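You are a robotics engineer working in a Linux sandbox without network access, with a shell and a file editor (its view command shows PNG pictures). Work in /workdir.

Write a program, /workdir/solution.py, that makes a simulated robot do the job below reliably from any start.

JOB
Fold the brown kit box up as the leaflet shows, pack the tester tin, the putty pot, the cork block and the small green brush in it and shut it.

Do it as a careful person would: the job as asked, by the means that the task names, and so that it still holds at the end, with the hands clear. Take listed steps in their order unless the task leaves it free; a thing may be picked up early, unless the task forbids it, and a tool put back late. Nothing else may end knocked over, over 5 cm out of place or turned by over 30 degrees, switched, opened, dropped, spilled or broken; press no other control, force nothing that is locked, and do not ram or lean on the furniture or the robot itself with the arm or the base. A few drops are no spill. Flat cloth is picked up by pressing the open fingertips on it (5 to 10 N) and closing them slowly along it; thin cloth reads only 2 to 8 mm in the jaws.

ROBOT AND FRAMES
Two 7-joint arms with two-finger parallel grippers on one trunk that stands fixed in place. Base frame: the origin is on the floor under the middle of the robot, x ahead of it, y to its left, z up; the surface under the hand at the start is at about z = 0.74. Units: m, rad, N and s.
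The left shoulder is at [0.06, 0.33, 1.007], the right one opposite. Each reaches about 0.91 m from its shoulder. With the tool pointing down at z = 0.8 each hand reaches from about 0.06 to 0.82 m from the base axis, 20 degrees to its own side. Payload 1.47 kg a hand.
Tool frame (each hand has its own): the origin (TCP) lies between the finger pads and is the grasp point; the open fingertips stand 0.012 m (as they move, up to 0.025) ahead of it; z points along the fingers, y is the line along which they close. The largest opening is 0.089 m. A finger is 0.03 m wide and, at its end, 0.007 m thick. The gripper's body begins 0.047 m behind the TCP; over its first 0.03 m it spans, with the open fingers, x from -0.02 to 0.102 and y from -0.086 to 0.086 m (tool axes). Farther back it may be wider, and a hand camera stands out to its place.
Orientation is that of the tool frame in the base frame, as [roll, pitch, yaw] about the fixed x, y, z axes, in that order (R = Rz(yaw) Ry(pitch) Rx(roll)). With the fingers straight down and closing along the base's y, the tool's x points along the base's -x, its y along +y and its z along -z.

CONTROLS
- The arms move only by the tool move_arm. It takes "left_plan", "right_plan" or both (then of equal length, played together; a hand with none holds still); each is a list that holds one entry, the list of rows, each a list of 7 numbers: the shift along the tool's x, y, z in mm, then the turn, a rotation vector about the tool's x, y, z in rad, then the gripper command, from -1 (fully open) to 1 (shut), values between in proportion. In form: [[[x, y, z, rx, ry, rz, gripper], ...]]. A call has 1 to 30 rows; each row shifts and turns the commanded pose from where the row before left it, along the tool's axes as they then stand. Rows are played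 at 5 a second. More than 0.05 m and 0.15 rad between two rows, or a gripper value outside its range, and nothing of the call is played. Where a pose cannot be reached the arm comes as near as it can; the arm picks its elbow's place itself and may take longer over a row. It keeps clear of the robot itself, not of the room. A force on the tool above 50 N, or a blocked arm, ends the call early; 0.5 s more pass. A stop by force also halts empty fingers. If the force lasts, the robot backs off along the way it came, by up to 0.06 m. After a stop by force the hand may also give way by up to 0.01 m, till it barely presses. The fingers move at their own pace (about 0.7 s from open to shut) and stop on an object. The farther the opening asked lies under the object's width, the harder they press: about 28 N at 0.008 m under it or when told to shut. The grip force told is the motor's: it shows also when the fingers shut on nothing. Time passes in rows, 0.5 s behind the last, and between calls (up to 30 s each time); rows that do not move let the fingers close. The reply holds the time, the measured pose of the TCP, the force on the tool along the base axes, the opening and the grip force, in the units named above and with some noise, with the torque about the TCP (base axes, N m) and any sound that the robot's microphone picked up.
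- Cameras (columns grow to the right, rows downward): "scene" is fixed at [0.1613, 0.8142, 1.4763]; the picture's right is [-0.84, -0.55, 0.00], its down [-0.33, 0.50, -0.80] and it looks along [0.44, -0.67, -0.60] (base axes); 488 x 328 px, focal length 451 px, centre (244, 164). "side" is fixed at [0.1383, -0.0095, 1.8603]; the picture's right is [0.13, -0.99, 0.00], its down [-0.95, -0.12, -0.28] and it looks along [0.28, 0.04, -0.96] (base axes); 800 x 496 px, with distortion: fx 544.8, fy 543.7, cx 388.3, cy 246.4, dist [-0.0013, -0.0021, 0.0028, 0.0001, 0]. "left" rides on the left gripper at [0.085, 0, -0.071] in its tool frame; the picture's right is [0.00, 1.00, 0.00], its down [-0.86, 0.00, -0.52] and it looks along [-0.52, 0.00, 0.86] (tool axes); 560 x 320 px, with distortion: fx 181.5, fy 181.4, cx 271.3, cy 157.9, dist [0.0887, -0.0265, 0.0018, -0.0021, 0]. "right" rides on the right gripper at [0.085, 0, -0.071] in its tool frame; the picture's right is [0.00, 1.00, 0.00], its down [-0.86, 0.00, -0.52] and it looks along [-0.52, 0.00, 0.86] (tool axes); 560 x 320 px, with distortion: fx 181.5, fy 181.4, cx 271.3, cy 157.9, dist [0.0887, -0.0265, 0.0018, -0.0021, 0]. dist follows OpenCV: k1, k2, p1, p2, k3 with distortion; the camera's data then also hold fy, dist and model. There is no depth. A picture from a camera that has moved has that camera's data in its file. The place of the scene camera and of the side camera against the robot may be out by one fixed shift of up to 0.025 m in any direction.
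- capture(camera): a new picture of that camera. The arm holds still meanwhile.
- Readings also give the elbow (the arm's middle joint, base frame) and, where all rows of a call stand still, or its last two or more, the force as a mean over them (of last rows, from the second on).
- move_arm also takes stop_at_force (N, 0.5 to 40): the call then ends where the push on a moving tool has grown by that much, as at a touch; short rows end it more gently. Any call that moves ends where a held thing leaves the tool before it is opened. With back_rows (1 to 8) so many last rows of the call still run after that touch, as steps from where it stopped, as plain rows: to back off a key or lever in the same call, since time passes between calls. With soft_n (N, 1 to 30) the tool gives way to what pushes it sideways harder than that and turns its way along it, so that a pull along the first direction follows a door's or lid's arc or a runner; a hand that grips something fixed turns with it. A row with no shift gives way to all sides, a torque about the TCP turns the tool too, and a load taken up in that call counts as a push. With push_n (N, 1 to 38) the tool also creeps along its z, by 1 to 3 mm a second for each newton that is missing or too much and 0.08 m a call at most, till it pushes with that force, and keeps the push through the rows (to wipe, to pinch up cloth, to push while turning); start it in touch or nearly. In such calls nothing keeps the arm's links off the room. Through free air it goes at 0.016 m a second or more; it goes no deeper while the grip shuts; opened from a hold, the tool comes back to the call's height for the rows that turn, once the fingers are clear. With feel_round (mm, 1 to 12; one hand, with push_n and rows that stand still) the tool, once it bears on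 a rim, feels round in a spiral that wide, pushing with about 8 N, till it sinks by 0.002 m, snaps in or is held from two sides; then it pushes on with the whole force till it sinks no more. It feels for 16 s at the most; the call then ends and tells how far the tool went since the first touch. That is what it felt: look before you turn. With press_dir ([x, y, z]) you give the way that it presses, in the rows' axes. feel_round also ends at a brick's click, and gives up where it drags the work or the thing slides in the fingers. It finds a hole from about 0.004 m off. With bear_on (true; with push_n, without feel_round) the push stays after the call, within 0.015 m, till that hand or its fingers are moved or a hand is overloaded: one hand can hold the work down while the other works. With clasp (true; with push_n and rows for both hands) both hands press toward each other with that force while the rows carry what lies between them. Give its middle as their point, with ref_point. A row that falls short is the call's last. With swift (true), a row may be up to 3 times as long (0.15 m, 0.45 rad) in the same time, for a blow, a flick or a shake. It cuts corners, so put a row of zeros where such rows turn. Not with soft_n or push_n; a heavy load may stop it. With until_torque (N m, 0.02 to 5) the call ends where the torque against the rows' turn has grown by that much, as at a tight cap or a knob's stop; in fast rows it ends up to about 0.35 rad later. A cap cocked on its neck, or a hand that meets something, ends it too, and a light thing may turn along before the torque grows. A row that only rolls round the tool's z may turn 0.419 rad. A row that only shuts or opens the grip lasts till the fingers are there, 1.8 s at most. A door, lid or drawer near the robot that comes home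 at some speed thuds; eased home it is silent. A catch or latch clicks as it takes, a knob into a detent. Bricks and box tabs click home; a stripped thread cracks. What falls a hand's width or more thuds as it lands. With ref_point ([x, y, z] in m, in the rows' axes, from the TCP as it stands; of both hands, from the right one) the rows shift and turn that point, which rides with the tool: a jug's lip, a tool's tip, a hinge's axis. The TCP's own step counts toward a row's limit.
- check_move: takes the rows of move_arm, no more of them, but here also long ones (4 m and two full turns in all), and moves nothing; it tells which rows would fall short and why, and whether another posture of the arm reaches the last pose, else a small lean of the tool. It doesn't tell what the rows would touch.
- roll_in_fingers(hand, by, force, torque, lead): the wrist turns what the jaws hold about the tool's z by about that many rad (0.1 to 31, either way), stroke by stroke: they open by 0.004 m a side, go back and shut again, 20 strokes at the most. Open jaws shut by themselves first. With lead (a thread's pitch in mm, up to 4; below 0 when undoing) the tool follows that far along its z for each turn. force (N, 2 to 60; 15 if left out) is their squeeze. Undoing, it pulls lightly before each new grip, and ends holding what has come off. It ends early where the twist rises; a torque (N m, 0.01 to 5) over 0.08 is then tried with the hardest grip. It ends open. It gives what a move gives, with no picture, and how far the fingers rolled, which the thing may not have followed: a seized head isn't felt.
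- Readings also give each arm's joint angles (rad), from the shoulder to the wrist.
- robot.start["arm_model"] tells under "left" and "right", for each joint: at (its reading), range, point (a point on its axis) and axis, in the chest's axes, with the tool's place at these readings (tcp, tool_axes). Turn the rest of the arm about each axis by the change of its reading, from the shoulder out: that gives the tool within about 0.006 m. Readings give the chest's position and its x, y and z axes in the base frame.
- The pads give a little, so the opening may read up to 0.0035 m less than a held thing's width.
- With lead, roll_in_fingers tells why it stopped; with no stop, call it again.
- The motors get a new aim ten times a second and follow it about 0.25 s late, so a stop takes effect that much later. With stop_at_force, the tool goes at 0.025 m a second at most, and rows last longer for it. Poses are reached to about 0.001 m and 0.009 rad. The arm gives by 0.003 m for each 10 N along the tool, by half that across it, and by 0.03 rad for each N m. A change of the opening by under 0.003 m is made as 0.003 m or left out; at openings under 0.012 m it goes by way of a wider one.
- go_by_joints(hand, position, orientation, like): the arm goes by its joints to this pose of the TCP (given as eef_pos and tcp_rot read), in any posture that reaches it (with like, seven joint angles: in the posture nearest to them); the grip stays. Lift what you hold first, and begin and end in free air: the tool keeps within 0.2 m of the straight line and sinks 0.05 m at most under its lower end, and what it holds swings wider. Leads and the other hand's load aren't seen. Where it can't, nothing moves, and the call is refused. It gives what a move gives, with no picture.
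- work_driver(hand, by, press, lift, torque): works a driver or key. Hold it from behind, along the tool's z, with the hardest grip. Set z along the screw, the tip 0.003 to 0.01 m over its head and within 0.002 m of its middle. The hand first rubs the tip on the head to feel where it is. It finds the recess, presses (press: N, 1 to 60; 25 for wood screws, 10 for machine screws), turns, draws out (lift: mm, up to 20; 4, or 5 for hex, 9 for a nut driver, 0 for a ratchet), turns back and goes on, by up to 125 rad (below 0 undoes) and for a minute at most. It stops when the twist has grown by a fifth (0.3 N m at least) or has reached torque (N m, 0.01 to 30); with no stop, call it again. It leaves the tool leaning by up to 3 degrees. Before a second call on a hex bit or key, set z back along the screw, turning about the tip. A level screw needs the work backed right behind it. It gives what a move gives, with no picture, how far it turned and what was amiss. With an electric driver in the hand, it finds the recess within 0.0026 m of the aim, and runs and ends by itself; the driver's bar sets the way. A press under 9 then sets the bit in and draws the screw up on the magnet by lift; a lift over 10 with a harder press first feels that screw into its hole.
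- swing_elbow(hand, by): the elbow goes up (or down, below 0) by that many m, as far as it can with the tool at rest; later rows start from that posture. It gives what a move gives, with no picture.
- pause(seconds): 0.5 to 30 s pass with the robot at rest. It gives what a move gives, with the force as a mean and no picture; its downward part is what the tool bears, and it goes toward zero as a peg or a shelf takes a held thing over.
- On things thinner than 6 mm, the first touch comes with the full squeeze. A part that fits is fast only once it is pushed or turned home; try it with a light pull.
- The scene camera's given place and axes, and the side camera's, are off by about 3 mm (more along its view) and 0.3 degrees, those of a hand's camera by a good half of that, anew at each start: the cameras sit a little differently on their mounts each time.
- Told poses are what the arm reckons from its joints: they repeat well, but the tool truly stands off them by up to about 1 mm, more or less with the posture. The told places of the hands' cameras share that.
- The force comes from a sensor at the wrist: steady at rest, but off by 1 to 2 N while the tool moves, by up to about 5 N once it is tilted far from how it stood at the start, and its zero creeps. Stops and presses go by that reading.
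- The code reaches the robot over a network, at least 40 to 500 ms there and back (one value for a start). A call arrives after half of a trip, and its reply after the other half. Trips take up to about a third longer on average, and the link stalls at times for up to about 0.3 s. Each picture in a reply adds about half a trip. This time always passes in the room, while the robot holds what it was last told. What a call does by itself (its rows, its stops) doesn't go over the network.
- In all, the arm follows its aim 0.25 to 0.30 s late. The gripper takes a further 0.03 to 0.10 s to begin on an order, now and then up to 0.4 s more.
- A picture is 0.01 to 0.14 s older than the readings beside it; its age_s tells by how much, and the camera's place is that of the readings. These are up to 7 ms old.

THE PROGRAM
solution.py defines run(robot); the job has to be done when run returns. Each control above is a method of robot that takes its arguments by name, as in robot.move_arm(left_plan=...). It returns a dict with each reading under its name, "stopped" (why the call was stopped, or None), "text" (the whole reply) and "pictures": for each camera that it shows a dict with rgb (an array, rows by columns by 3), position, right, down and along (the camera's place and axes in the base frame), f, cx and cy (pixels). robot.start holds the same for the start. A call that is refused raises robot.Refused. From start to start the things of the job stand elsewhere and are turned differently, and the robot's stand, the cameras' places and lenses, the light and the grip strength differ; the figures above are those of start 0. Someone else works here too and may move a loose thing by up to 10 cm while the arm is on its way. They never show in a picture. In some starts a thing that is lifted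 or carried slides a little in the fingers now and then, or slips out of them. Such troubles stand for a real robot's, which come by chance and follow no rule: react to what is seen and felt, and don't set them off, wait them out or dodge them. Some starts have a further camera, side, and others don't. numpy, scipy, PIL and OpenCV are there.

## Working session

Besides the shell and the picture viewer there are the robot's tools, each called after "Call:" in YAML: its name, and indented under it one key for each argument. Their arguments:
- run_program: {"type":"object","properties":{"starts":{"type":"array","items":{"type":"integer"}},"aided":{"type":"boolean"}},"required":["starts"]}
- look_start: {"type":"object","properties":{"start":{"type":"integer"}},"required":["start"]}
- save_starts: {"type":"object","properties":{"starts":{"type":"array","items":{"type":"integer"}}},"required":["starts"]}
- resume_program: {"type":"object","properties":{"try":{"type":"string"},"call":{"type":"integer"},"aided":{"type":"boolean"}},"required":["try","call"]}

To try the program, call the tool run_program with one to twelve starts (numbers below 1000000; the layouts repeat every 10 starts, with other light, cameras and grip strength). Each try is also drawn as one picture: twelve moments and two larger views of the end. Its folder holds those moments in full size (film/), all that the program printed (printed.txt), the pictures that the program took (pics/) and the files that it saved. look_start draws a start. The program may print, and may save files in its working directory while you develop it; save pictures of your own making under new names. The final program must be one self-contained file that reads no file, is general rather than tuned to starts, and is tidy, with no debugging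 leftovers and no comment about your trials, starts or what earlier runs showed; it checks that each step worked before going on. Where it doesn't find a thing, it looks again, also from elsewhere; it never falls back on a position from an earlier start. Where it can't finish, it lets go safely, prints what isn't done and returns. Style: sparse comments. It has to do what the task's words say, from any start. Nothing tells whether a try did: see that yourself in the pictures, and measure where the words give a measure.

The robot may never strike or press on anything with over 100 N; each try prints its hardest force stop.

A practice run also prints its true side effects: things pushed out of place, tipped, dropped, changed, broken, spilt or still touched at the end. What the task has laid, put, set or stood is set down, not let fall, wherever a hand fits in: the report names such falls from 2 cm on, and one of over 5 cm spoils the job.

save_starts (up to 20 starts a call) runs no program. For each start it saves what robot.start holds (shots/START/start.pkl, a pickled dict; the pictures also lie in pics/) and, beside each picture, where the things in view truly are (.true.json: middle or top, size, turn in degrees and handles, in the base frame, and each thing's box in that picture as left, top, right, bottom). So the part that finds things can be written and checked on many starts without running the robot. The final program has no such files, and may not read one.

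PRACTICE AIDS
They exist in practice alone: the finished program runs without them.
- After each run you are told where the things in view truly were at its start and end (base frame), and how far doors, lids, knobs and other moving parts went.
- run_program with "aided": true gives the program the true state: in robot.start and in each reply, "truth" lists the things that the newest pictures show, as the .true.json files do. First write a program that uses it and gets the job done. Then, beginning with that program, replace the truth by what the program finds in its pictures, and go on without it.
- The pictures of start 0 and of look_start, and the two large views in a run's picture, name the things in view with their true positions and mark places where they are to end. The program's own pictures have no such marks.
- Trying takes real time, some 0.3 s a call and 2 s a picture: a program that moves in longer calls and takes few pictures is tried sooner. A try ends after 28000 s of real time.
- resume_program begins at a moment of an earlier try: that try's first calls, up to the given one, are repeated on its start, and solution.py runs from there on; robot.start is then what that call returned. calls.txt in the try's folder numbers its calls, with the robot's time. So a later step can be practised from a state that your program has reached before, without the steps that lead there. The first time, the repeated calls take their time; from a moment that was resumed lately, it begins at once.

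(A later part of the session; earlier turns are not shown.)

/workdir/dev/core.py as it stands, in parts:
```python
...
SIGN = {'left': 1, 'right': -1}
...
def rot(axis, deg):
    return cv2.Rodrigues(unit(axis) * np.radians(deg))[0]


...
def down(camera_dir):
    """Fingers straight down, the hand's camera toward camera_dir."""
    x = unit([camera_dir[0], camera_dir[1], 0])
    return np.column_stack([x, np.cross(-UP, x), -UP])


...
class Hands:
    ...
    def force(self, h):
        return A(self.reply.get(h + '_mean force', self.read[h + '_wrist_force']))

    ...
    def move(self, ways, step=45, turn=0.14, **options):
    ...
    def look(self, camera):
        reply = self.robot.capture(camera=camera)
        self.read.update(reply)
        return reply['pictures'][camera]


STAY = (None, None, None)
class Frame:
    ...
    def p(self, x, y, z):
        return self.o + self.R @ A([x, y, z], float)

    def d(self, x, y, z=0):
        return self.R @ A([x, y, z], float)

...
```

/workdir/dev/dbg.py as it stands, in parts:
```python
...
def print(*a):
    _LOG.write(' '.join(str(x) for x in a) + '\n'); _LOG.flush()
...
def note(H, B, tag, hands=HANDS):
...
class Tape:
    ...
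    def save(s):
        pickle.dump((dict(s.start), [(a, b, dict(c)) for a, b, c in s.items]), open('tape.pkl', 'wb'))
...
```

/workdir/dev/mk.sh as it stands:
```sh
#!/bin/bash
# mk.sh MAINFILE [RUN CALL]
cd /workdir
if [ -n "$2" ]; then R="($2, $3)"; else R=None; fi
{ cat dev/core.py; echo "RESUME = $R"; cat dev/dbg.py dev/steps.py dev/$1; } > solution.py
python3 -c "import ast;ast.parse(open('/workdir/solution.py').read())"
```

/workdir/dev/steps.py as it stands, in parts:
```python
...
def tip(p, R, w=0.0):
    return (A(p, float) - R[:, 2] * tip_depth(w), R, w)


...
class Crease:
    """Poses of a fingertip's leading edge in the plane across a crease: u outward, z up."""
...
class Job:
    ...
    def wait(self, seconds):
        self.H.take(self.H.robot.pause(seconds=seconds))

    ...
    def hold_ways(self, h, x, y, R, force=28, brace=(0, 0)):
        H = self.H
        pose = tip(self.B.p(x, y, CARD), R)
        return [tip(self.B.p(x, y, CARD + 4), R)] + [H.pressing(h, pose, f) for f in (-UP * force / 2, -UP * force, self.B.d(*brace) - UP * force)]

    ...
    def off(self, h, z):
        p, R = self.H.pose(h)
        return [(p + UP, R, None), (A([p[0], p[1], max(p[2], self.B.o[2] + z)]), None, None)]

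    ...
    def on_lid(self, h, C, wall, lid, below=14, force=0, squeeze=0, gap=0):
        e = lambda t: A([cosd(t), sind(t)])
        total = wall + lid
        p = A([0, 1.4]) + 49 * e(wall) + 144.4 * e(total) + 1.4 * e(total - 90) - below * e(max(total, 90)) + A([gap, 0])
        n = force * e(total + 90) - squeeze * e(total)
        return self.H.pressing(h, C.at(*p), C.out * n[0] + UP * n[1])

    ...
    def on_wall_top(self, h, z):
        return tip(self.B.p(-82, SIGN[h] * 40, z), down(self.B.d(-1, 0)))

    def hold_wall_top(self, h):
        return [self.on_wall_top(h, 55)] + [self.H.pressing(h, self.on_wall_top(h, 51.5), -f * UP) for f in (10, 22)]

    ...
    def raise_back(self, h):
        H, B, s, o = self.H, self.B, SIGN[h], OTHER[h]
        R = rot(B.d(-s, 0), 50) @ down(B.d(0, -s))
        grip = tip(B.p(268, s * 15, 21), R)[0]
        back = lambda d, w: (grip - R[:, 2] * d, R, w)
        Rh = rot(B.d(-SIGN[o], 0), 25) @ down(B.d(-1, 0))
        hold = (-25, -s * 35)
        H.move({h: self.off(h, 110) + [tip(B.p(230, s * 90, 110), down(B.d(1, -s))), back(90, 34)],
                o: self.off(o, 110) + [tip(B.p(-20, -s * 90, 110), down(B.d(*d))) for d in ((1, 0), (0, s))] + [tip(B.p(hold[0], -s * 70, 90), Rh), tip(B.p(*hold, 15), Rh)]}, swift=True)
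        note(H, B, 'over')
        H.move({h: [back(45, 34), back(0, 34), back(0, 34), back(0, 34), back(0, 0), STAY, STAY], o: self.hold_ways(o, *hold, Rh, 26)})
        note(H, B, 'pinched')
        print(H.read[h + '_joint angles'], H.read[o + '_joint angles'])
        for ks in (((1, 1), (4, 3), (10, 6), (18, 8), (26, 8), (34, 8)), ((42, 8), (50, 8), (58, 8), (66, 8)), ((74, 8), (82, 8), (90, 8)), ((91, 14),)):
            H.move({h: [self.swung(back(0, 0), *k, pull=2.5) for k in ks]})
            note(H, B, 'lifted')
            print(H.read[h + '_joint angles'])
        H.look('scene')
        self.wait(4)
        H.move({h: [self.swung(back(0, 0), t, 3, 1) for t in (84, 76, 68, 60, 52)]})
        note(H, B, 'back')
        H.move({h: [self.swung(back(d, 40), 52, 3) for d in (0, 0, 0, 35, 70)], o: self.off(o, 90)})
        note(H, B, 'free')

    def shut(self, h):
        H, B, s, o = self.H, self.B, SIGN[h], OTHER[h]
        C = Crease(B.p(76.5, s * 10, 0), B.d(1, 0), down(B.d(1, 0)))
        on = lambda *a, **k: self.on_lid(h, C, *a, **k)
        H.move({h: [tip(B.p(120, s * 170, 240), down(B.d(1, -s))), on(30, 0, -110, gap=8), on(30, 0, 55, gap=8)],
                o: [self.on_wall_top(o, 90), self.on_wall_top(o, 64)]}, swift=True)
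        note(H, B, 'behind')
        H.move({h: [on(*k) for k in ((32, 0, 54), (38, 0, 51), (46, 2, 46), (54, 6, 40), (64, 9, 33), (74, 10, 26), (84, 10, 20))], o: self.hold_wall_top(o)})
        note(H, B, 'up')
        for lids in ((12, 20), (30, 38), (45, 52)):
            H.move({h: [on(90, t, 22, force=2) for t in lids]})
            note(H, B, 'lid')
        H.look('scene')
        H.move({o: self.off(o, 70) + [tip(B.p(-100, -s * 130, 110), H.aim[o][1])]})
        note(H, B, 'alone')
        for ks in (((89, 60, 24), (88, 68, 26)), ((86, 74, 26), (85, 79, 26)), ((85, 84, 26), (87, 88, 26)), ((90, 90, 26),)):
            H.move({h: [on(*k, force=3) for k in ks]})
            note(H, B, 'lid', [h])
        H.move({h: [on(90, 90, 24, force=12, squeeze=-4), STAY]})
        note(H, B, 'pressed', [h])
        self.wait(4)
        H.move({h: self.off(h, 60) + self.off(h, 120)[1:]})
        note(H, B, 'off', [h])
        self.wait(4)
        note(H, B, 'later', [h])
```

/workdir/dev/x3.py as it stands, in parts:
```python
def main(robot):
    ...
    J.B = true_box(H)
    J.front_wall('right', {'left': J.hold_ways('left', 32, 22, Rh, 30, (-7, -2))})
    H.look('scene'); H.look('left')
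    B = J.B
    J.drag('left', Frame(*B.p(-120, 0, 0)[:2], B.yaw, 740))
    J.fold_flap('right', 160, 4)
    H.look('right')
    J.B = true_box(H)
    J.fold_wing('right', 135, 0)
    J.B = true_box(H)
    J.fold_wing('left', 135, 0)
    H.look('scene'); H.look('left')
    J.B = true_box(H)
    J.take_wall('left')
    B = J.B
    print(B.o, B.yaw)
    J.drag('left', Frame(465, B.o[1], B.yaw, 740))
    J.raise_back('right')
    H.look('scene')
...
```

Call:
resume_program:
  try: "029_start0"
  call: 75
  aided: true

```text
start 0: the program ran to its end; ended at 189 s after 17 calls; force stops 0; side effects: none; picture: runs/036_start0/film.png
truly, at the start (base frame, m): brown kit box middle [0.499, -0.045, 0.741], turned -94.0 degrees; tester tin middle [0.402, 0.176, 0.751], turned 90.0 degrees; brown kit box inside top [0.5, -0.045, 0.743], turned -94.0 degrees; putty pot middle [0.344, -0.274, 0.751], turned 96.0 degrees; cork block middle [0.491, 0.198, 0.75], turned 76.0 degrees; small green brush middle [0.494, -0.371, 0.748], turned -67.0 degrees; brown kit box right side middle [0.489, -0.176, 0.741], turned to 0.0 degrees (shut 90.0, open 0.0); brown kit box right front ear middle [0.387, -0.168, 0.741], turned to -0.0 degrees (shut 90.0, open 0.0); brown kit box right back ear middle [0.589, -0.183, 0.741], turned to 0.0 degrees (shut 90.0, open 0.0); brown kit box left front ear middle [0.406, 0.093, 0.741], turned to -0.0 degrees (shut 90.0, open 0.0); brown kit box right lid wing middle [0.69, -0.18, 0.741], turned to 0.0 degrees (shut 90.0, open 0.0); brown kit box front wall middle [0.398, -0.038, 0.741], turned to -0.0 degrees (shut 90.0, open 0.0); brown kit box back wall middle [0.6, -0.053, 0.741], turned to -0.0 degrees (shut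 90.0, open 0.0); brown kit box wall top middle [0.37, -0.036, 0.741], turned to -0.0 degrees (shut 90.0, open 0.0); brown kit box left side middle [0.508, 0.086, 0.741], turned to 0.0 degrees (shut 90.0, open 0.0); brown kit box inner wall middle [0.343, -0.034, 0.741], turned to -0.0 degrees (shut 90.0, open 0.0)
truly, at the end (base frame, m): brown kit box middle [0.463, -0.029, 0.741], turned -95.0 degrees; tester tin middle [0.402, 0.176, 0.751], turned 90.0 degrees; brown kit box inside top [0.465, -0.029, 0.743], turned -95.0 degrees; putty pot middle [0.344, -0.274, 0.751], turned 96.0 degrees; cork block middle [0.491, 0.198, 0.75], turned 76.0 degrees; small green brush middle [0.494, -0.371, 0.748], turned -67.0 degrees; brown kit box wall top middle [0.39, -0.022, 0.791], turned to 87.5 degrees (shut 90.0, open 0.0); brown kit box front wall middle [0.387, -0.022, 0.766], turned to 89.4 degrees (shut 90.0, open 0.0); brown kit box inner wall middle [0.394, -0.022, 0.767], turned to 91.7 degrees (shut 90.0, open 0.0); brown kit box lid flap middle [0.668, -0.047, 0.885], turned to 90.1 degrees (shut 90.0, open 0.0); brown kit box left side middle [0.473, 0.078, 0.766], turned to 88.9 degrees (shut 90.0, open 0.0); brown kit box left back ear middle [0.545, 0.044, 0.766], turned to 86.5 degrees (shut 90.0, open 0.0); brown kit box lid middle [0.629, -0.044, 0.822], turned to 0.2 degrees (shut 90.0, open 0.0); brown kit box right side middle [0.454, -0.135, 0.766], turned to 89.1 degrees (shut 90.0, open 0.0); brown kit box right lid wing middle [0.61, -0.152, 0.837], turned to 67.1 degrees (shut 90.0, open 0.0); brown kit box back wall middle [0.558, -0.037, 0.758], turned to 41.9 degrees (shut 90.0, open 0.0)
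truly, parts that move: brown kit box right side turns from 90 (shut) to 0 (open) degrees: 0 at the start, 0 to 89.4 on the way, 89.1 at the end; brown kit box right front ear turns from 90 (shut) to 0 (open) degrees: -0 at the start, -0 to -0 on the way, -0 at the end; brown kit box right back ear turns from 90 (shut) to 0 (open) degrees: 0 at the start, 0 to 90 on the way, 85.3 at the end; brown kit box left front ear turns from 90 (shut) to 0 (open) degrees: -0 at the start, -0 to -0 on the way, -0 at the end; brown kit box right lid wing turns from 90 (shut) to 0 (open) degrees: 0 at the start, 0 to 67.2 on the way, 67.1 at the end; brown kit box front wall turns from 90 (shut) to 0 (open) degrees: -0 at the start, -0 to 89.5 on the way, 89.4 at the end; brown kit box back wall turns from 90 (shut) to 0 (open) degrees: -0 at the start, -0 to 90.5 on the way, 41.9 at the end; brown kit box wall top turns from 90 (shut) to 0 (open) degrees: -0 at the start, -0 to 88.5 on the way, 87.5 at the end
```

```bash
cd /workdir && awk '/^#75 /{f=1} f' runs/036*/log.txt | cut -c1-260 | tail -40; tail -30 runs/036*/log.txt | cut -c1-260 | head -0
```

```text
(no output)
```

```bash
cd /workdir; ls runs | tail -3; tail -28 runs/036*/log.txt | cut -c1-300
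```

```text
034_start0
035_start0
036_start0
#64 130.9 bend      l[191.   22.7   2.8] F[-0.9  5.5 28.5] w0 r[ 196.8 -134.1   29.2] F[-0.3 -7.6  1.9] w0 rw=44 box[-1.  1.  2.] 0 t0
#65 133.6 again     r[ 197.6 -118.3   34.3] F[-0.7 -4.8  2.5] w0 rw=74 box[-1.  1.  2.] 0 t0
#66 135.1 over      l[191.1  22.7   2.8] F[-2.5  6.7 29.6] w0 r[197.5 -82.4  26.8] F[-0.3 -2.2  2.9] w0 rw=133 box[-1.  1.  2.] 0 t0
#67 137.0 free      r[ 197.  -127.4   52.3] F[-0.2 -0.   0. ] w0 rw=67 box[-1.  1.  2.] 0 t0
#69 140.9 edge      l[195.9 150.9  -0.6] F[-1.7  9.   3.7] w0 r[192.1 -22.    3. ] F[-0.7 -4.5 28.5] w0 box[-1. -0.  2.] 0 t0
edge 1.4464327787873046 -0.6368752776672864
#70 143.3 bend      l[195.9 139.7  27.1] F[-0.1  8.2  1.7] w0 r[192.1 -22.    3. ] F[-1.  -4.4 28.5] w0 lw=43 box[-1. -0.  2.] 0 t0
#71 146.0 again     l[197.1 122.7  33.9] F[0.3 4.2 1.8] w0 lw=74 box[-1. -0.  2.] 0 t0
#72 147.5 over      l[197.6  86.8  26.3] F[1.4 2.  2.8] w0 r[192.1 -22.    3. ] F[-1.  -4.5 28.6] w0 lw=134 box[-1. -0.  2.] 0 t0
#73 149.4 free      l[196.6 132.4  51.9] F[-0.2  0.1  0. ] w0 lw=68 box[-1. -0.  2.] 0 t0
#77 154.3 astride   l[-73.1  56.1  24.8] F[ 0.2  0.5 -0.1] w30 r[193.  -21.4  88.1] F[-0.5 -0.1  0.7] w0 box[0. 0. 2.] 0 t0
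[373. -34. 740.] -4.0
#79 158.1 dragged   l[-73.6  56.3  24.1] F[-0.2  0.1  0.2] w30 r[101.2 -27.8  88.1] F[-0.4 -0.3  0.8] w0 wt=88 box[-1. -0.  2.] 0 t0
#80 164.8 over      l[-25.4  35.3  15.4] F[-0.3 -0.4  2.3] w0 r[267.5 -82.5  78.5] F[-1.4 -0.4  1.7] w34 box[-0.  1.  2.] 0 t0
#81 168.0 pinched   l[-25.7  36.5   3.3] F[-0.6  2.3 30.1] w0 r[266.5 -12.8  20. ] F[-2.9 -0.3  2.5] w3 flap=90 box[-1.  6.  1.] -1 t0
[0.215, 1.033, -0.122, 1.213, 1.18, 1.068, -2.042] [-0.559, 0.817, 1.051, 2.288, -0.84, 0.363, -2.145]
#82 171.3 lifted    l[-25.6  36.4   3.4] F[-0.5  2.3 30.4] w0 r[209.1 -11.6 137.5] F[-3.6  3.5 -1.5] w3 bw=31 lid=12 box[-1.  6.  1.] -1 t0
[-0.764, 1.018, 1.246, 2.107, 0.3, -0.154, -2.279]
#83 172.8 lifted    l[-25.5  35.3   3.6] F[ 0.8 -0.  28.8] w0 r[116.9 -12.1 188.4] F[-2.3  4.7 -2.2] w3 bw=64 lid=10 rbe=88 box[-1.  5.  1.] -2 t0
[-0.904, 1.265, 1.325, 2.545, -0.152, -0.787, -2.552]
#84 174.2 lifted    l[-25.5  34.3   3.5] F[ 1.5 -1.9 28.2] w0 r[ 37.4 -11.8 189.6] F[-0.7  7.3 -0.4] w3 bw=89 lbe=90 box[-2.  3.  1.] -2 t0
[-0.766, 1.368, 1.031, 2.656, -0.67, -1.201, -2.747]
#85 175.1 lifted    l[-25.6  34.2   3.4] F[ 1.6 -2.2 27.7] w0 r[ 19.9 -11.6 184.1] F[0.1 5.8 1.1] w3 bw=90 lid=13 box[-2.  3.  1.] -2 t0
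[-0.716, 1.421, 0.937, 2.63, -0.833, -1.276, -2.831]
#88 182.1 back      l[-24.6  34.9   3.4] F[ 1.5 -1.8 27.1] w0 r[171.7 -13.4 168.4] F[-4.  -1.  -0.3] w3 bw=53 lbe=86 lid=2 box[-0.  4.  1.] -1 t0
#89 184.8 free      l[-24.3  36.3  68.5] F[-0.1  0.3  0.2] w0 r[136.1 -68.3 194.2] F[-2.1 -0.2  2.5] w40 bw=42 rbe=85 box[-1.  5.  1.] -1 t0
fell short right [-26.5 -23.3 170. ] 0.131 [-2.644, -1.08, 2.496, 0.415, 0.564, 1.717, 0.204] ['right hand out of reach, approached as far as the arm can: row 8 (row 8: the arm is stretched; short by 0.037 m and 0.14 rad)']
abort
```

```bash
cd /workdir && python3 - <<'E'
s=open('dev/steps.py').read()
s=s.replace("""        C = Crease(B.p(76.5, s * 10, 0), B.d(1, 0), down(B.d(1, 0)))
        on = lambda *a, **k: self.on_lid(h, C, *a, **k)
        H.move({h: [tip(B.p(120, s * 170, 240), down(B.d(1, -s))), on(30, 0, -110, gap=8), on(30, 0, 55, gap=8)],
""","""        R = rot(B.d(-s, 0), 20) @ down(B.d(1, 0))
        C = Crease(B.p(76.5, s * 40, 0), B.d(1, 0), R)
        on = lambda *a, **k: self.on_lid(h, C, *a, **k)
        first = on(32, 0, 54, gap=6)
        H.move({h: [tip(B.p(150, s * 190, 200), rot(B.d(-s, 0), 30) @ down(B.d(1, -s))), (first[0] + B.d(0, s * 130, 50), R, 0), first],
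""")
open('dev/steps.py','w').write(s)
E
sed -n 13,17p runs/036*/calls.txt; tail -5 runs/036*/calls.txt; dev/mk.sh x3.py 36 90
```

```text
13 36.9 s move_arm
14 38.9 s move_arm
15 41.6 s move_arm
16 43.6 s move_arm
17 46.1 s move_arm
88 182.1 s move_arm
89 184.8 s move_arm
90 184.9 s capture
91 189.0 s move_arm
92 189.1 s capture
```

Call:
resume_program:
  try: "036_start0"
  call: 90
  aided: true

```text
start 0: the program ran to its end; ended at 214 s after 17 calls; force stops 0; side effects: kit box is still touched; picture: runs/037_start0/film.png
truly, at the start (base frame, m): brown kit box middle [0.499, -0.045, 0.741], turned -94.0 degrees; tester tin middle [0.402, 0.176, 0.751], turned 90.0 degrees; brown kit box inside top [0.5, -0.045, 0.743], turned -94.0 degrees; putty pot middle [0.344, -0.274, 0.751], turned 96.0 degrees; cork block middle [0.491, 0.198, 0.75], turned 76.0 degrees; small green brush middle [0.494, -0.371, 0.748], turned -67.0 degrees; brown kit box right side middle [0.489, -0.176, 0.741], turned to 0.0 degrees (shut 90.0, open 0.0); brown kit box right front ear middle [0.387, -0.168, 0.741], turned to -0.0 degrees (shut 90.0, open 0.0); brown kit box right back ear middle [0.589, -0.183, 0.741], turned to 0.0 degrees (shut 90.0, open 0.0); brown kit box left front ear middle [0.406, 0.093, 0.741], turned to -0.0 degrees (shut 90.0, open 0.0); brown kit box right lid wing middle [0.69, -0.18, 0.741], turned to 0.0 degrees (shut 90.0, open 0.0); brown kit box front wall middle [0.398, -0.038, 0.741], turned to -0.0 degrees (shut 90.0, open 0.0); brown kit box back wall middle [0.6, -0.053, 0.741], turned to -0.0 degrees (shut 90.0, open 0.0); brown kit box wall top middle [0.37, -0.036, 0.741], turned to -0.0 degrees (shut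 90.0, open 0.0); brown kit box left side middle [0.508, 0.086, 0.741], turned to 0.0 degrees (shut 90.0, open 0.0); brown kit box inner wall middle [0.343, -0.034, 0.741], turned to -0.0 degrees (shut 90.0, open 0.0)
truly, at the end (base frame, m): brown kit box middle [0.274, 0.108, 0.741], turned -139.0 degrees; tester tin middle [0.402, 0.183, 0.751], turned 81.0 degrees; brown kit box inside top [0.275, 0.107, 0.743], turned -139.0 degrees; putty pot middle [0.344, -0.274, 0.751], turned 96.0 degrees; cork block middle [0.491, 0.198, 0.75], turned 76.0 degrees; brown kit box lid flap middle [0.394, -0.03, 0.9], turned to 90.3 degrees (shut 90.0, open 0.0); brown kit box lid middle [0.377, -0.01, 0.83], turned to 15.8 degrees (shut 90.0, open 0.0); brown kit box left lid wing middle [0.453, 0.071, 0.842], turned to 64.5 degrees (shut 90.0, open 0.0); brown kit box left back ear middle [0.383, 0.104, 0.766], turned to 86.2 degrees (shut 90.0, open 0.0); brown kit box left side middle [0.355, 0.178, 0.766], turned to 89.1 degrees (shut 90.0, open 0.0); brown kit box right lid wing middle [0.286, -0.074, 0.842], turned to 64.3 degrees (shut 90.0, open 0.0); brown kit box back wall middle [0.337, 0.036, 0.757], turned to 38.4 degrees (shut 90.0, open 0.0); brown kit box wall top middle [0.226, 0.164, 0.791], turned to 88.8 degrees (shut 90.0, open 0.0); brown kit box right back ear middle [0.264, -0.001, 0.766], turned to 84.8 degrees (shut 90.0, open 0.0); brown kit box front wall middle [0.224, 0.166, 0.766], turned to 89.4 degrees (shut 90.0, open 0.0); brown kit box right side middle [0.194, 0.038, 0.766], turned to 89.1 degrees (shut 90.0, open 0.0)
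truly, parts that move: brown kit box right side turns from 90 (shut) to 0 (open) degrees: 0 at the start, 0 to 89.4 on the way, 89.1 at the end; brown kit box right front ear turns from 90 (shut) to 0 (open) degrees: -0 at the start, -0 to -0 on the way, -0 at the end; brown kit box right back ear turns from 90 (shut) to 0 (open) degrees: 0 at the start, 0 to 90.6 on the way, 84.8 at the end; brown kit box left front ear turns from 90 (shut) to 0 (open) degrees: -0 at the start, -0 to -0 on the way, -0 at the end; brown kit box right lid wing turns from 90 (shut) to 0 (open) degrees: 0 at the start, 0 to 67.2 on the way, 64.3 at the end; brown kit box front wall turns from 90 (shut) to 0 (open) degrees: -0 at the start, -0 to 90.6 on the way, 89.4 at the end; brown kit box back wall turns from 90 (shut) to 0 (open) degrees: -0 at the start, -0 to 90.6 on the way, 38.4 at the end; brown kit box wall top turns from 90 (shut) to 0 (open) degrees: -0 at the start, -0 to 88.9 on the way, 88.8 at the end
```

```bash
cd /workdir && sed -n '/^#89 /,$p' runs/037*/log.txt | cut -c1-300
```

```text
#89 184.8 free      l[-24.3  36.3  68.5] F[-0.1  0.3  0.2] w0 r[136.1 -68.3 194.2] F[-2.1 -0.2  2.5] w40 bw=42 rbe=85 box[-1.  5.  1.] -1 t0
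#91 188.9 behind    l[-81.9  40.5  64.1] F[ 0.1 -0.2  0. ] w0 r[262.7 -40.3  48. ] F[-0.4 -0.2  0.6] w0 box[-1.  1.  1.] -1 t0
#92 191.8 up        l[-81.3  41.   51.5] F[-0.1  3.1 23.6] w0 r[ 89.8 -40.  173.9] F[ 0.1 -0.8  0.4] w0 bw=85 lbe=89 lid=5 rbe=89 box[-5.  4.  2.] -2 t0
#93 192.9 lid       l[-81.4  41.   51.6] F[ 0.   3.1 23.5] w0 r[ 50.7 -39.2 165.4] F[ 0.9 -0.6  1.1] w0 bw=90 lid=16 box[-5.  4.  2.] -2 t0
#94 194.0 lid       l[-83.4  40.7  51.2] F[-6.7  4.7 25.8] w0 r[ 25.9 -41.1 155.7] F[12.6 -1.7 11.7] w0 lid=27 flap=84 box[-8.  1.  1.] -3 t0
#95 195.1 lid       l[-83.9  41.   51.4] F[-4.4  4.5 26.1] w0 r[  0.1 -39.9 133.4] F[ 5.2 -2.9 11.5] w0 lbe=91 lid=42 flap=88 box[-12.  -1.   1.] -6 t0
#97 197.2 alone     l[-99.4 130.3 109.7] F[0.  0.  0.2] w0 r[ -4.8 -39.2 125.8] F[-0.5 -0.9  0.4] w0 bw=54 lbe=87 lw=64 lid=20 flap=90 rbe=87 rw=64 box[-123.   62.    1.] -43 t0
#98 198.3 lid       r[-15.2 -38.6  98. ] F[-0.5 -0.7  0.5] w0 bw=42 lid=18 box[-165.   95.    1.] -44 t0
#99 199.4 lid       r[-18.7 -39.8  82.6] F[-0.4 -0.4  0.7] w0 bw=38 rbe=85 box[-176.  104.    1.] -44 t0
#100 200.5 lid       r[-24.8 -40.2  60.2] F[-0.3 -0.5  0.9] w0 lid=16 box[-199.  120.   10.] -44 t6
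#101 201.4 lid       r[-27.3 -40.   50.4] F[-0.3 -0.2  0.4] w0 box[-200.  120.    1.] -44 t0
#102 202.5 pressed   r[-34.4 -41.3  44. ] F[-0.3 -0.6  0.5] w0 box[-200.  120.    1.] -44 t0
#104 208.7 off       r[-34.6 -41.2  97.7] F[-0.4 -0.5  0.3] w0 box[-200.  120.    1.] -44 t0
#105 213.3 later     r[-34.5 -41.   97.4] F[-0.4 -0.4  0.5] w0 box[-200.  120.    1.] -44 t0
```

```bash
cd /workdir && ls runs/037*/pics | tail -5; python3 - <<'E'
from PIL import Image
import glob
fs=sorted(glob.glob('/workdir/runs/037*/pics/*scene*.png'))
print(fs)
im=Image.open(fs[-2]); im.resize((im.width*2,im.height*2),Image.LANCZOS).save('/workdir/tmp/m.png')
E
```

```text
130_scene.png
141_scene.json
141_scene.png
142_right.json
142_right.png
['/workdir/runs/037_start0/pics/123_scene.png', '/workdir/runs/037_start0/pics/130_scene.png', '/workdir/runs/037_start0/pics/141_scene.png']
```

View /workdir/tmp/m.png

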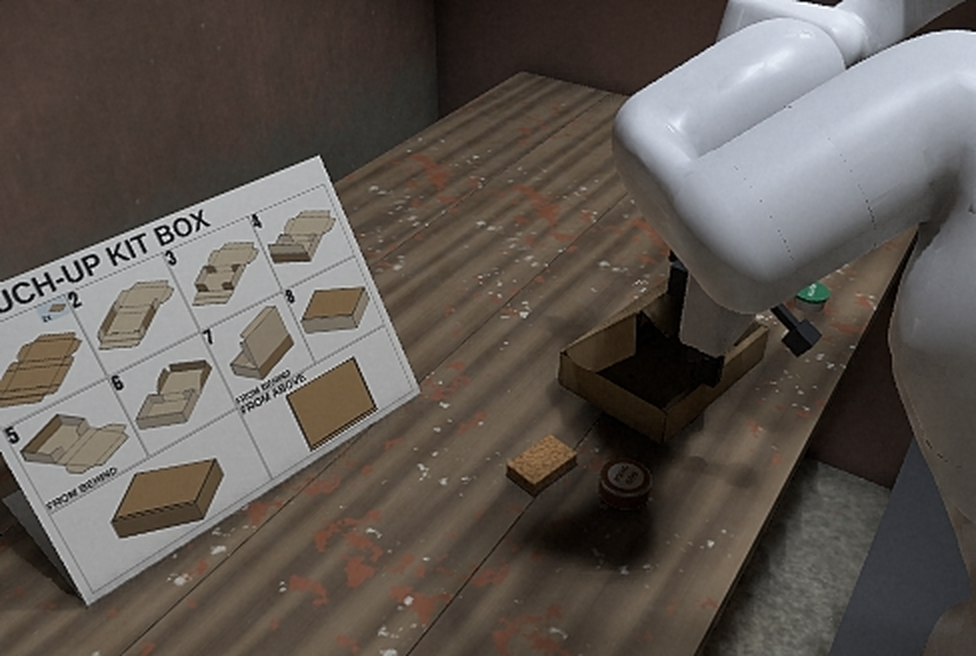

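```bash
cd /workdir && python3 - <<'E'
s=open('dev/steps.py').read()
s=s.replace("""        return tip(self.B.p(-82, SIGN[h] * 40, z), down(self.B.d(-1, 0)))""",
"""        R = rot(self.B.d(-SIGN[h], 0), 8) @ rot(self.B.d(0, -1), 15) @ down(self.B.d(-1, 0))
        return tip(self.B.p(-78.5, SIGN[h] * 35, z), R)""")
i=s.index("        note(H, B, 'behind')")
s=s[:i]+'''        note(H, B, 'behind')
        H.move({o: self.hold_wall_top(o)})
        note(H, B, 'held')
        print(H.read[h + '_joint angles'], H.read[o + '_joint angles'])
        H.move({h: [on(*k) for k in ((32, 0, 54), (38, 0, 51), (46, 2, 46), (54, 6, 40), (64, 9, 33), (74, 10, 26), (84, 10, 20))]})
        note(H, B, 'up')
        for lids in ((12, 20, 30), (38, 46), (54, 61), (67, 71), (75, 78), (81, 84)):
            H.move({h: [on(90, t, 22 + t / 8, force=2) for t in lids]})
            note(H, B, 'lid')
            if np.linalg.norm(H.force(h)) > 14: raise Abort
        H.look('scene')
        H.move({o: self.off(o, 70) + [tip(B.p(-110, -s * 130, 110), H.aim[o][1])]})
        note(H, B, 'alone')
        for ks in (((90, 87, 32),), ((90, 90, 32),)):
            H.move({h: [on(*k, force=3) for k in ks]})
            note(H, B, 'lid', [h])
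        H.move({h: [on(90, 90, 32, force=12, squeeze=-4), STAY]})
        note(H, B, 'pressed', [h])
        self.wait(4)
        H.move({h: self.off(h, 60) + self.off(h, 120)[1:]})
        note(H, B, 'off', [h])
        self.wait(4)
        note(H, B, 'later', [h])
'''
open('dev/steps.py','w').write(s)
E
dev/mk.sh x3.py 36 90
```

```text
(no output)
```

Call:
resume_program:
  try: "036_start0"
  call: 90
  aided: true

```text
start 0: the program ran to its end; ended at 195 s after 7 calls; force stops 0; side effects: kit box front is still touched; kit box roll is still touched; kit box lid is still touched; picture: runs/038_start0/film.png
truly, at the start (base frame, m): brown kit box middle [0.499, -0.045, 0.741], turned -94.0 degrees; tester tin middle [0.402, 0.176, 0.751], turned 90.0 degrees; brown kit box inside top [0.5, -0.045, 0.743], turned -94.0 degrees; putty pot middle [0.344, -0.274, 0.751], turned 96.0 degrees; cork block middle [0.491, 0.198, 0.75], turned 76.0 degrees; small green brush middle [0.494, -0.371, 0.748], turned -67.0 degrees; brown kit box right side middle [0.489, -0.176, 0.741], turned to 0.0 degrees (shut 90.0, open 0.0); brown kit box right front ear middle [0.387, -0.168, 0.741], turned to -0.0 degrees (shut 90.0, open 0.0); brown kit box right back ear middle [0.589, -0.183, 0.741], turned to 0.0 degrees (shut 90.0, open 0.0); brown kit box left front ear middle [0.406, 0.093, 0.741], turned to -0.0 degrees (shut 90.0, open 0.0); brown kit box right lid wing middle [0.69, -0.18, 0.741], turned to 0.0 degrees (shut 90.0, open 0.0); brown kit box front wall middle [0.398, -0.038, 0.741], turned to -0.0 degrees (shut 90.0, open 0.0); brown kit box back wall middle [0.6, -0.053, 0.741], turned to -0.0 degrees (shut 90.0, open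 0.0); brown kit box wall top middle [0.37, -0.036, 0.741], turned to -0.0 degrees (shut 90.0, open 0.0); brown kit box left side middle [0.508, 0.086, 0.741], turned to 0.0 degrees (shut 90.0, open 0.0); brown kit box inner wall middle [0.343, -0.034, 0.741], turned to -0.0 degrees (shut 90.0, open 0.0)
truly, at the end (base frame, m): brown kit box middle [0.463, -0.029, 0.741], turned -95.0 degrees; tester tin middle [0.402, 0.176, 0.751], turned 90.0 degrees; brown kit box inside top [0.465, -0.029, 0.743], turned -95.0 degrees; putty pot middle [0.344, -0.274, 0.751], turned 96.0 degrees; cork block middle [0.491, 0.198, 0.75], turned 76.0 degrees; small green brush middle [0.494, -0.371, 0.748], turned -67.0 degrees; brown kit box wall top middle [0.39, -0.022, 0.791], turned to 86.6 degrees (shut 90.0, open 0.0); brown kit box front wall middle [0.386, -0.021, 0.766], turned to 89.4 degrees (shut 90.0, open 0.0); brown kit box inner wall middle [0.394, -0.022, 0.767], turned to 92.5 degrees (shut 90.0, open 0.0); brown kit box lid flap middle [0.426, -0.025, 0.879], turned to 93.4 degrees (shut 90.0, open 0.0); brown kit box lid middle [0.489, -0.031, 0.842], turned to 42.8 degrees (shut 90.0, open 0.0); brown kit box right lid wing middle [0.465, -0.14, 0.833], turned to 62.3 degrees (shut 90.0, open 0.0); brown kit box left side middle [0.473, 0.078, 0.766], turned to 88.8 degrees (shut 90.0, open 0.0); brown kit box left lid wing middle [0.485, 0.08, 0.833], turned to 62.5 degrees (shut 90.0, open 0.0); brown kit box right side middle [0.453, -0.135, 0.766], turned to 88.8 degrees (shut 90.0, open 0.0); brown kit box right back ear middle [0.524, -0.114, 0.767], turned to 100.2 degrees (shut 90.0, open 0.0)
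truly, parts that move: brown kit box right side turns from 90 (shut) to 0 (open) degrees: 0 at the start, 0 to 89.1 on the way, 88.8 at the end; brown kit box right front ear turns from 90 (shut) to 0 (open) degrees: -0 at the start, -0 to -0 on the way, -0 at the end; brown kit box right back ear turns from 90 (shut) to 0 (open) degrees: 0 at the start, 0 to 100.2 on the way, 100.2 at the end; brown kit box left front ear turns from 90 (shut) to 0 (open) degrees: -0 at the start, -0 to -0 on the way, -0 at the end; brown kit box right lid wing turns from 90 (shut) to 0 (open) degrees: 0 at the start, 0 to 67.1 on the way, 62.3 at the end; brown kit box front wall turns from 90 (shut) to 0 (open) degrees: -0 at the start, -0 to 89.8 on the way, 89.4 at the end; brown kit box back wall turns from 90 (shut) to 0 (open) degrees: -0 at the start, -0 to 90.5 on the way, 90.5 at the end; brown kit box wall top turns from 90 (shut) to 0 (open) degrees: -0 at the start, -0 to 87.5 on the way, 86.6 at the end
```

```bash
cd /workdir && sed -n '/^#89 /,$p' runs/038*/log.txt | cut -c1-300
```

```text
#89 184.8 free      l[-24.3  36.3  68.5] F[-0.1  0.3  0.2] w0 r[136.1 -68.3 194.2] F[-2.1 -0.2  2.5] w40 bw=42 rbe=85 box[-1.  5.  1.] -1 t0
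#91 188.0 behind    l[-78.6  36.5  63.7] F[ 0.  -0.2  0.5] w0 r[262.9 -39.3  49.5] F[-0.3 -0.4  0.3] w0 iw=92 box[-0.  1.  1.] 0 t0
#92 189.4 held      l[-77.7  35.4  50.5] F[-1.1  3.3 25.6] w0 r[262.7 -39.6  49. ] F[ 0.1 -0.5  0.7] w0 box[-0.  1.  1.] 0 t0
[-0.07, 0.96, 0.506, 1.22, -0.098, 0.92, 0.356] [-0.442, 0.248, 1.134, 2.512, -0.908, 0.319, -1.723]
#93 191.5 up        l[-77.9  35.4  50.5] F[-0.9  2.7 25.4] w0 r[ 90.  -39.8 174.3] F[-0.1 -0.7  0.4] w0 bw=87 lbe=89 lid=6 flap=94 box[-0.  1.  2.] 0 t0
#94 192.8 lid       l[-77.9  35.3  50.5] F[-1.1  2.7 25.5] w0 r[ 32.9 -39.  153.3] F[1.  0.1 1.5] w0 bw=90 lid=30 rbe=90 box[-0.  1.  2.] 0 t0
#95 193.9 lid       l[-78.   35.3  50.5] F[-2.   3.2 26.2] w0 r[ 12.7 -39.5 137.1] F[ 5.2 -0.1  9.6] w0 lid=42 box[-0.  1.  2.] 0 t0
#96 195.0 lid       l[-78.1  35.3  50.5] F[-1.   2.8 25.1] w0 r[ 12.3 -39.5 134.8] F[15.1 -4.  42.9] w0 lw=64 rbe=97 rw=63 box[0. 0. 1.] 0 t0
abort
```

```bash
cd /workdir && ls runs/038*/film runs/038*/pics | tail -22; python3 - <<'E'
from PIL import Image
import glob
fs=sorted(glob.glob('/workdir/runs/038*/pics/*scene*.png'))
im=Image.open(fs[-1]).crop((250,110,420,250)); 
import numpy as np
a=np.asarray(im).astype(float)/255
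im=Image.fromarray((255*a**0.55).astype('uint8'))
im.resize((im.width*6,im.height*6),Image.LANCZOS).save('/workdir/tmp/m.png')
E
```

```text
runs/038_start0/film:
00_185s.png
01_185s.png
02_185s.png
03_185s.png
04_185s.png
05_195s.png
06_195s.png
07_195s.png
08_195s.png
09_195s.png
10_195s.png
11_195s.png

runs/038_start0/pics:
124_scene.json
124_scene.png
132_scene.json
132_scene.png
```

View /workdir/tmp/m.png

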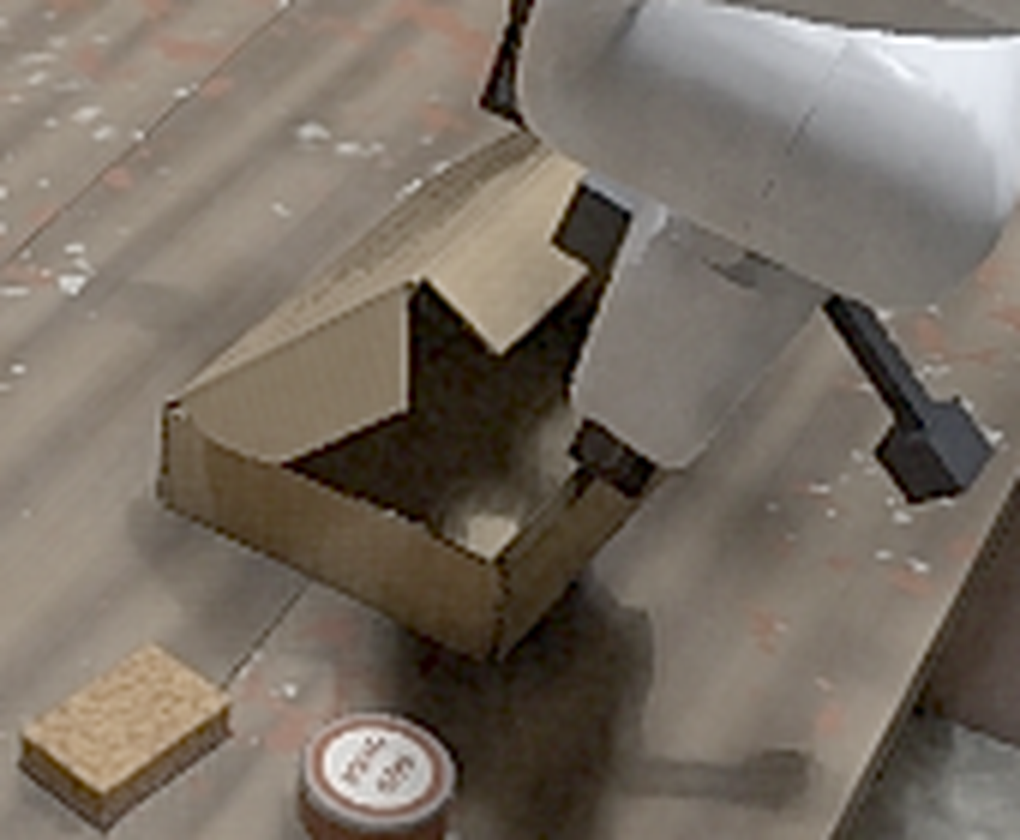

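View /workdir/runs/038_start0/film.png

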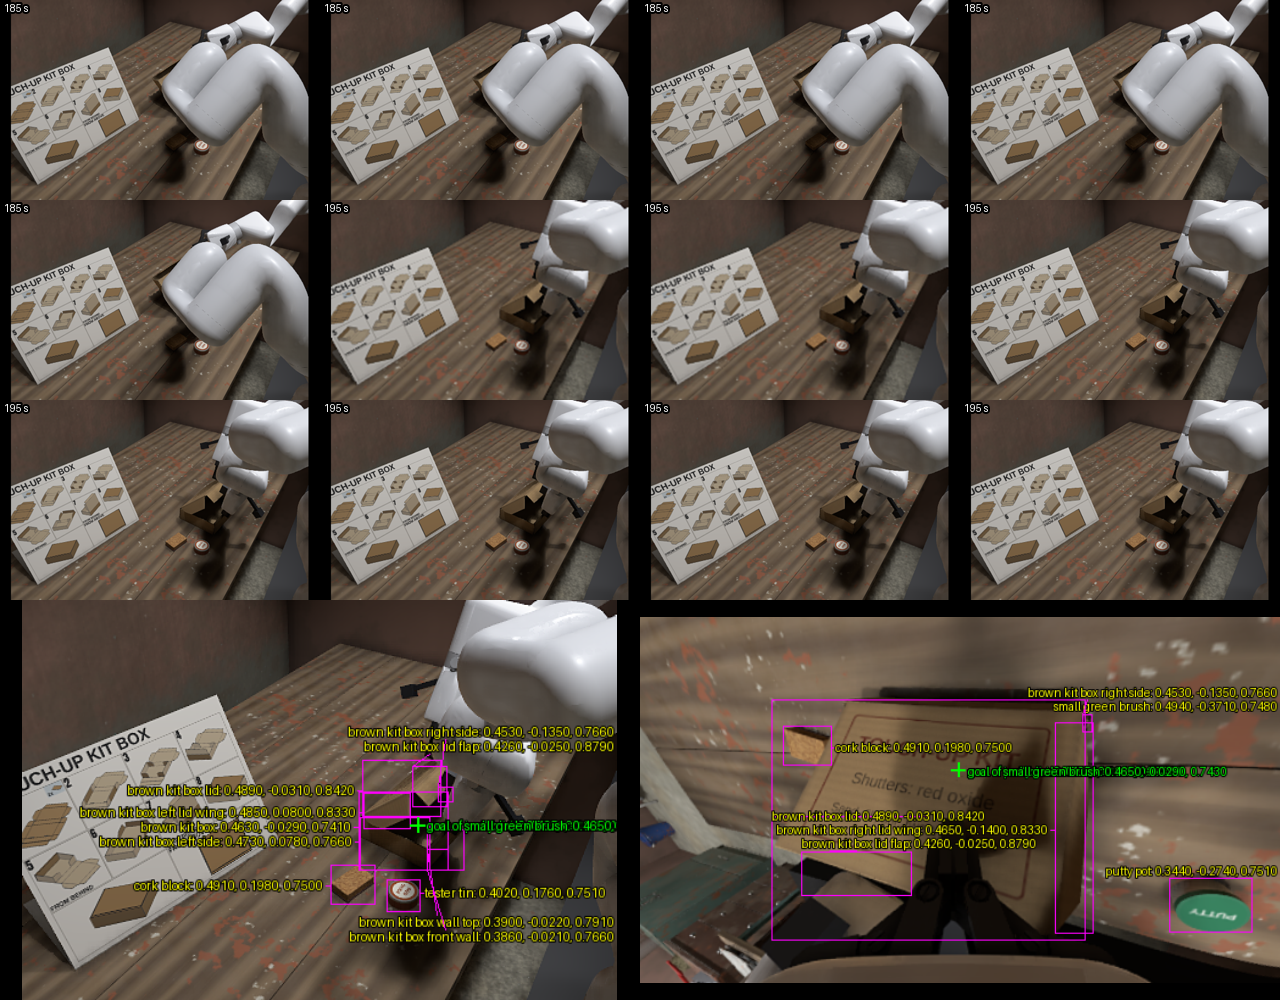

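```bash
cd /workdir && sed -n '/^#5[5-9] /,/^#64 /p' runs/038*/log.txt | cut -c1-200; sed -i "s/J.fold_wing('right', 135, 0)/J.fold_wing('right', 160, 2)/; s/J.fold_wing('left', 135, 0)/J.fold_wing('left', 160, 2)/" dev/x3.py && python3 - <<'E'
s=open('/workdir/dev/steps.py').read()
s=s.replace("""        H.move({h: [back(45, 34), back(0, 34), back(0, 34), back(0, 34), back(0, 0), STAY, STAY], o: self.hold_ways(o, *hold, Rh, 26)})
        note(H, B, 'pinched')""","""        H.move({h: [back(45, 34), back(0, 34), back(0, 34), back(0, 34), back(0, 34), back(0, 12), back(0, 0), STAY], o: self.hold_ways(o, *hold, Rh, 26)})
        note(H, B, 'pinched')""")
open('/workdir/dev/steps.py','w').write(s)
E
dev/mk.sh x3.py 29 65
```

```text
#55 109.9 edge      l[179.7  22.4   4.1] F[-10.1   1.2  35. ] w0 r[314.8 -11.9   0. ] F[ 5.8 -0.8  3.1] w0 box[0. 0. 2.] 0 t0
edge -0.24575978099115048 -0.04845574657883844
#56 112.3 bend      l[179.9  22.3   4.1] F[-9.8  1.1 34.9] w0 r[302.7 -12.   27.4] F[10.9 -1.4  4.5] w0 flap=43 box[0. 0. 2.] 0 t0
#57 115.1 again     r[287.  -12.   34.1] F[ 4.7 -1.   4.2] w0 flap=73 box[0. 0. 2.] 0 t0
#58 117.0 over      l[180.   22.4   4.1] F[-9.7  1.3 34.9] w0 r[243.3 -12.   13.4] F[1.  0.9 3.4] w0 flap=159 box[0. 0. 2.] 0 t0
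#60 123.3 free      r[284.  -12.2  55.8] F[-0.3  0.3  0.3] w0 flap=93 box[0. 0. 2.] 0 t0
#63 128.6 edge      l[191.   22.7   2.8] F[-0.9  5.7 28.5] w0 r[ 196.9 -146.7   -0.2] F[ 0.3 -4.5  2.6] w0 box[-1.  1.  2.] 0 t0
edge -2.7907273967608646 -0.20766761963420777
#64 130.9 bend      l[191.   22.7   2.8] F[-0.9  5.5 28.5] w0 r[ 196.8 -134.1   29.2] F[-0.3 -7.6  1.9] w0 rw=44 box[-1.  1.  2.] 0 t0
```

Call:
resume_program:
  try: "029_start0"
  call: 65
  aided: true

```text
start 0: the program ran to its end; ended at 221 s after 46 calls; force stops 0; side effects: kit box lid is still touched; picture: runs/039_start0/film.png
truly, at the start (base frame, m): brown kit box middle [0.499, -0.045, 0.741], turned -94.0 degrees; tester tin middle [0.402, 0.176, 0.751], turned 90.0 degrees; brown kit box inside top [0.5, -0.045, 0.743], turned -94.0 degrees; putty pot middle [0.344, -0.274, 0.751], turned 96.0 degrees; cork block middle [0.491, 0.198, 0.75], turned 76.0 degrees; small green brush middle [0.494, -0.371, 0.748], turned -67.0 degrees; brown kit box right side middle [0.489, -0.176, 0.741], turned to 0.0 degrees (shut 90.0, open 0.0); brown kit box right front ear middle [0.387, -0.168, 0.741], turned to -0.0 degrees (shut 90.0, open 0.0); brown kit box right back ear middle [0.589, -0.183, 0.741], turned to 0.0 degrees (shut 90.0, open 0.0); brown kit box left front ear middle [0.406, 0.093, 0.741], turned to -0.0 degrees (shut 90.0, open 0.0); brown kit box right lid wing middle [0.69, -0.18, 0.741], turned to 0.0 degrees (shut 90.0, open 0.0); brown kit box front wall middle [0.398, -0.038, 0.741], turned to -0.0 degrees (shut 90.0, open 0.0); brown kit box back wall middle [0.6, -0.053, 0.741], turned to -0.0 degrees (shut 90.0, open 0.0); brown kit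 box wall top middle [0.37, -0.036, 0.741], turned to -0.0 degrees (shut 90.0, open 0.0); brown kit box left side middle [0.508, 0.086, 0.741], turned to 0.0 degrees (shut 90.0, open 0.0); brown kit box inner wall middle [0.343, -0.034, 0.741], turned to -0.0 degrees (shut 90.0, open 0.0)
truly, at the end (base frame, m): brown kit box middle [0.462, -0.032, 0.741], turned -97.0 degrees; tester tin middle [0.402, 0.176, 0.751], turned 90.0 degrees; brown kit box inside top [0.464, -0.032, 0.743], turned -97.0 degrees; putty pot middle [0.344, -0.274, 0.751], turned 96.0 degrees; cork block middle [0.491, 0.198, 0.75], turned 76.0 degrees; small green brush middle [0.494, -0.371, 0.748], turned -67.0 degrees; brown kit box lid middle [0.476, -0.033, 0.816], turned to 74.0 degrees (shut 90.0, open 0.0); brown kit box lid flap middle [0.403, -0.024, 0.822], turned to 92.8 degrees (shut 90.0, open 0.0); brown kit box right lid wing middle [0.453, -0.134, 0.799], turned to 88.9 degrees (shut 90.0, open 0.0); brown kit box wall top middle [0.389, -0.022, 0.791], turned to 87.5 degrees (shut 90.0, open 0.0); brown kit box right side middle [0.448, -0.138, 0.766], turned to 89.5 degrees (shut 90.0, open 0.0); brown kit box front wall middle [0.386, -0.022, 0.766], turned to 89.4 degrees (shut 90.0, open 0.0); brown kit box right back ear middle [0.525, -0.12, 0.766], turned to 89.3 degrees (shut 90.0, open 0.0); brown kit box back wall middle [0.54, -0.042, 0.766], turned to 85.2 degrees (shut 90.0, open 0.0); brown kit box left lid wing middle [0.479, 0.07, 0.799], turned to 87.9 degrees (shut 90.0, open 0.0); brown kit box left side middle [0.476, 0.074, 0.766], turned to 89.5 degrees (shut 90.0, open 0.0)
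truly, parts that move: brown kit box right side turns from 90 (shut) to 0 (open) degrees: 0 at the start, 0 to 89.5 on the way, 89.5 at the end; brown kit box right front ear turns from 90 (shut) to 0 (open) degrees: -0 at the start, -0 to -0 on the way, -0 at the end; brown kit box right back ear turns from 90 (shut) to 0 (open) degrees: 0 at the start, 0 to 90.1 on the way, 89.3 at the end; brown kit box left front ear turns from 90 (shut) to 0 (open) degrees: -0 at the start, -0 to 89.6 on the way, 89.6 at the end; brown kit box right lid wing turns from 90 (shut) to 0 (open) degrees: 0 at the start, 0 to 158.5 on the way, 88.9 at the end; brown kit box front wall turns from 90 (shut) to 0 (open) degrees: -0 at the start, -0 to 90.5 on the way, 89.4 at the end; brown kit box back wall turns from 90 (shut) to 0 (open) degrees: -0 at the start, -0.2 to 90.5 on the way, 85.2 at the end; brown kit box wall top turns from 90 (shut) to 0 (open) degrees: -0 at the start, -0 to 89.9 on the way, 87.5 at the end
```

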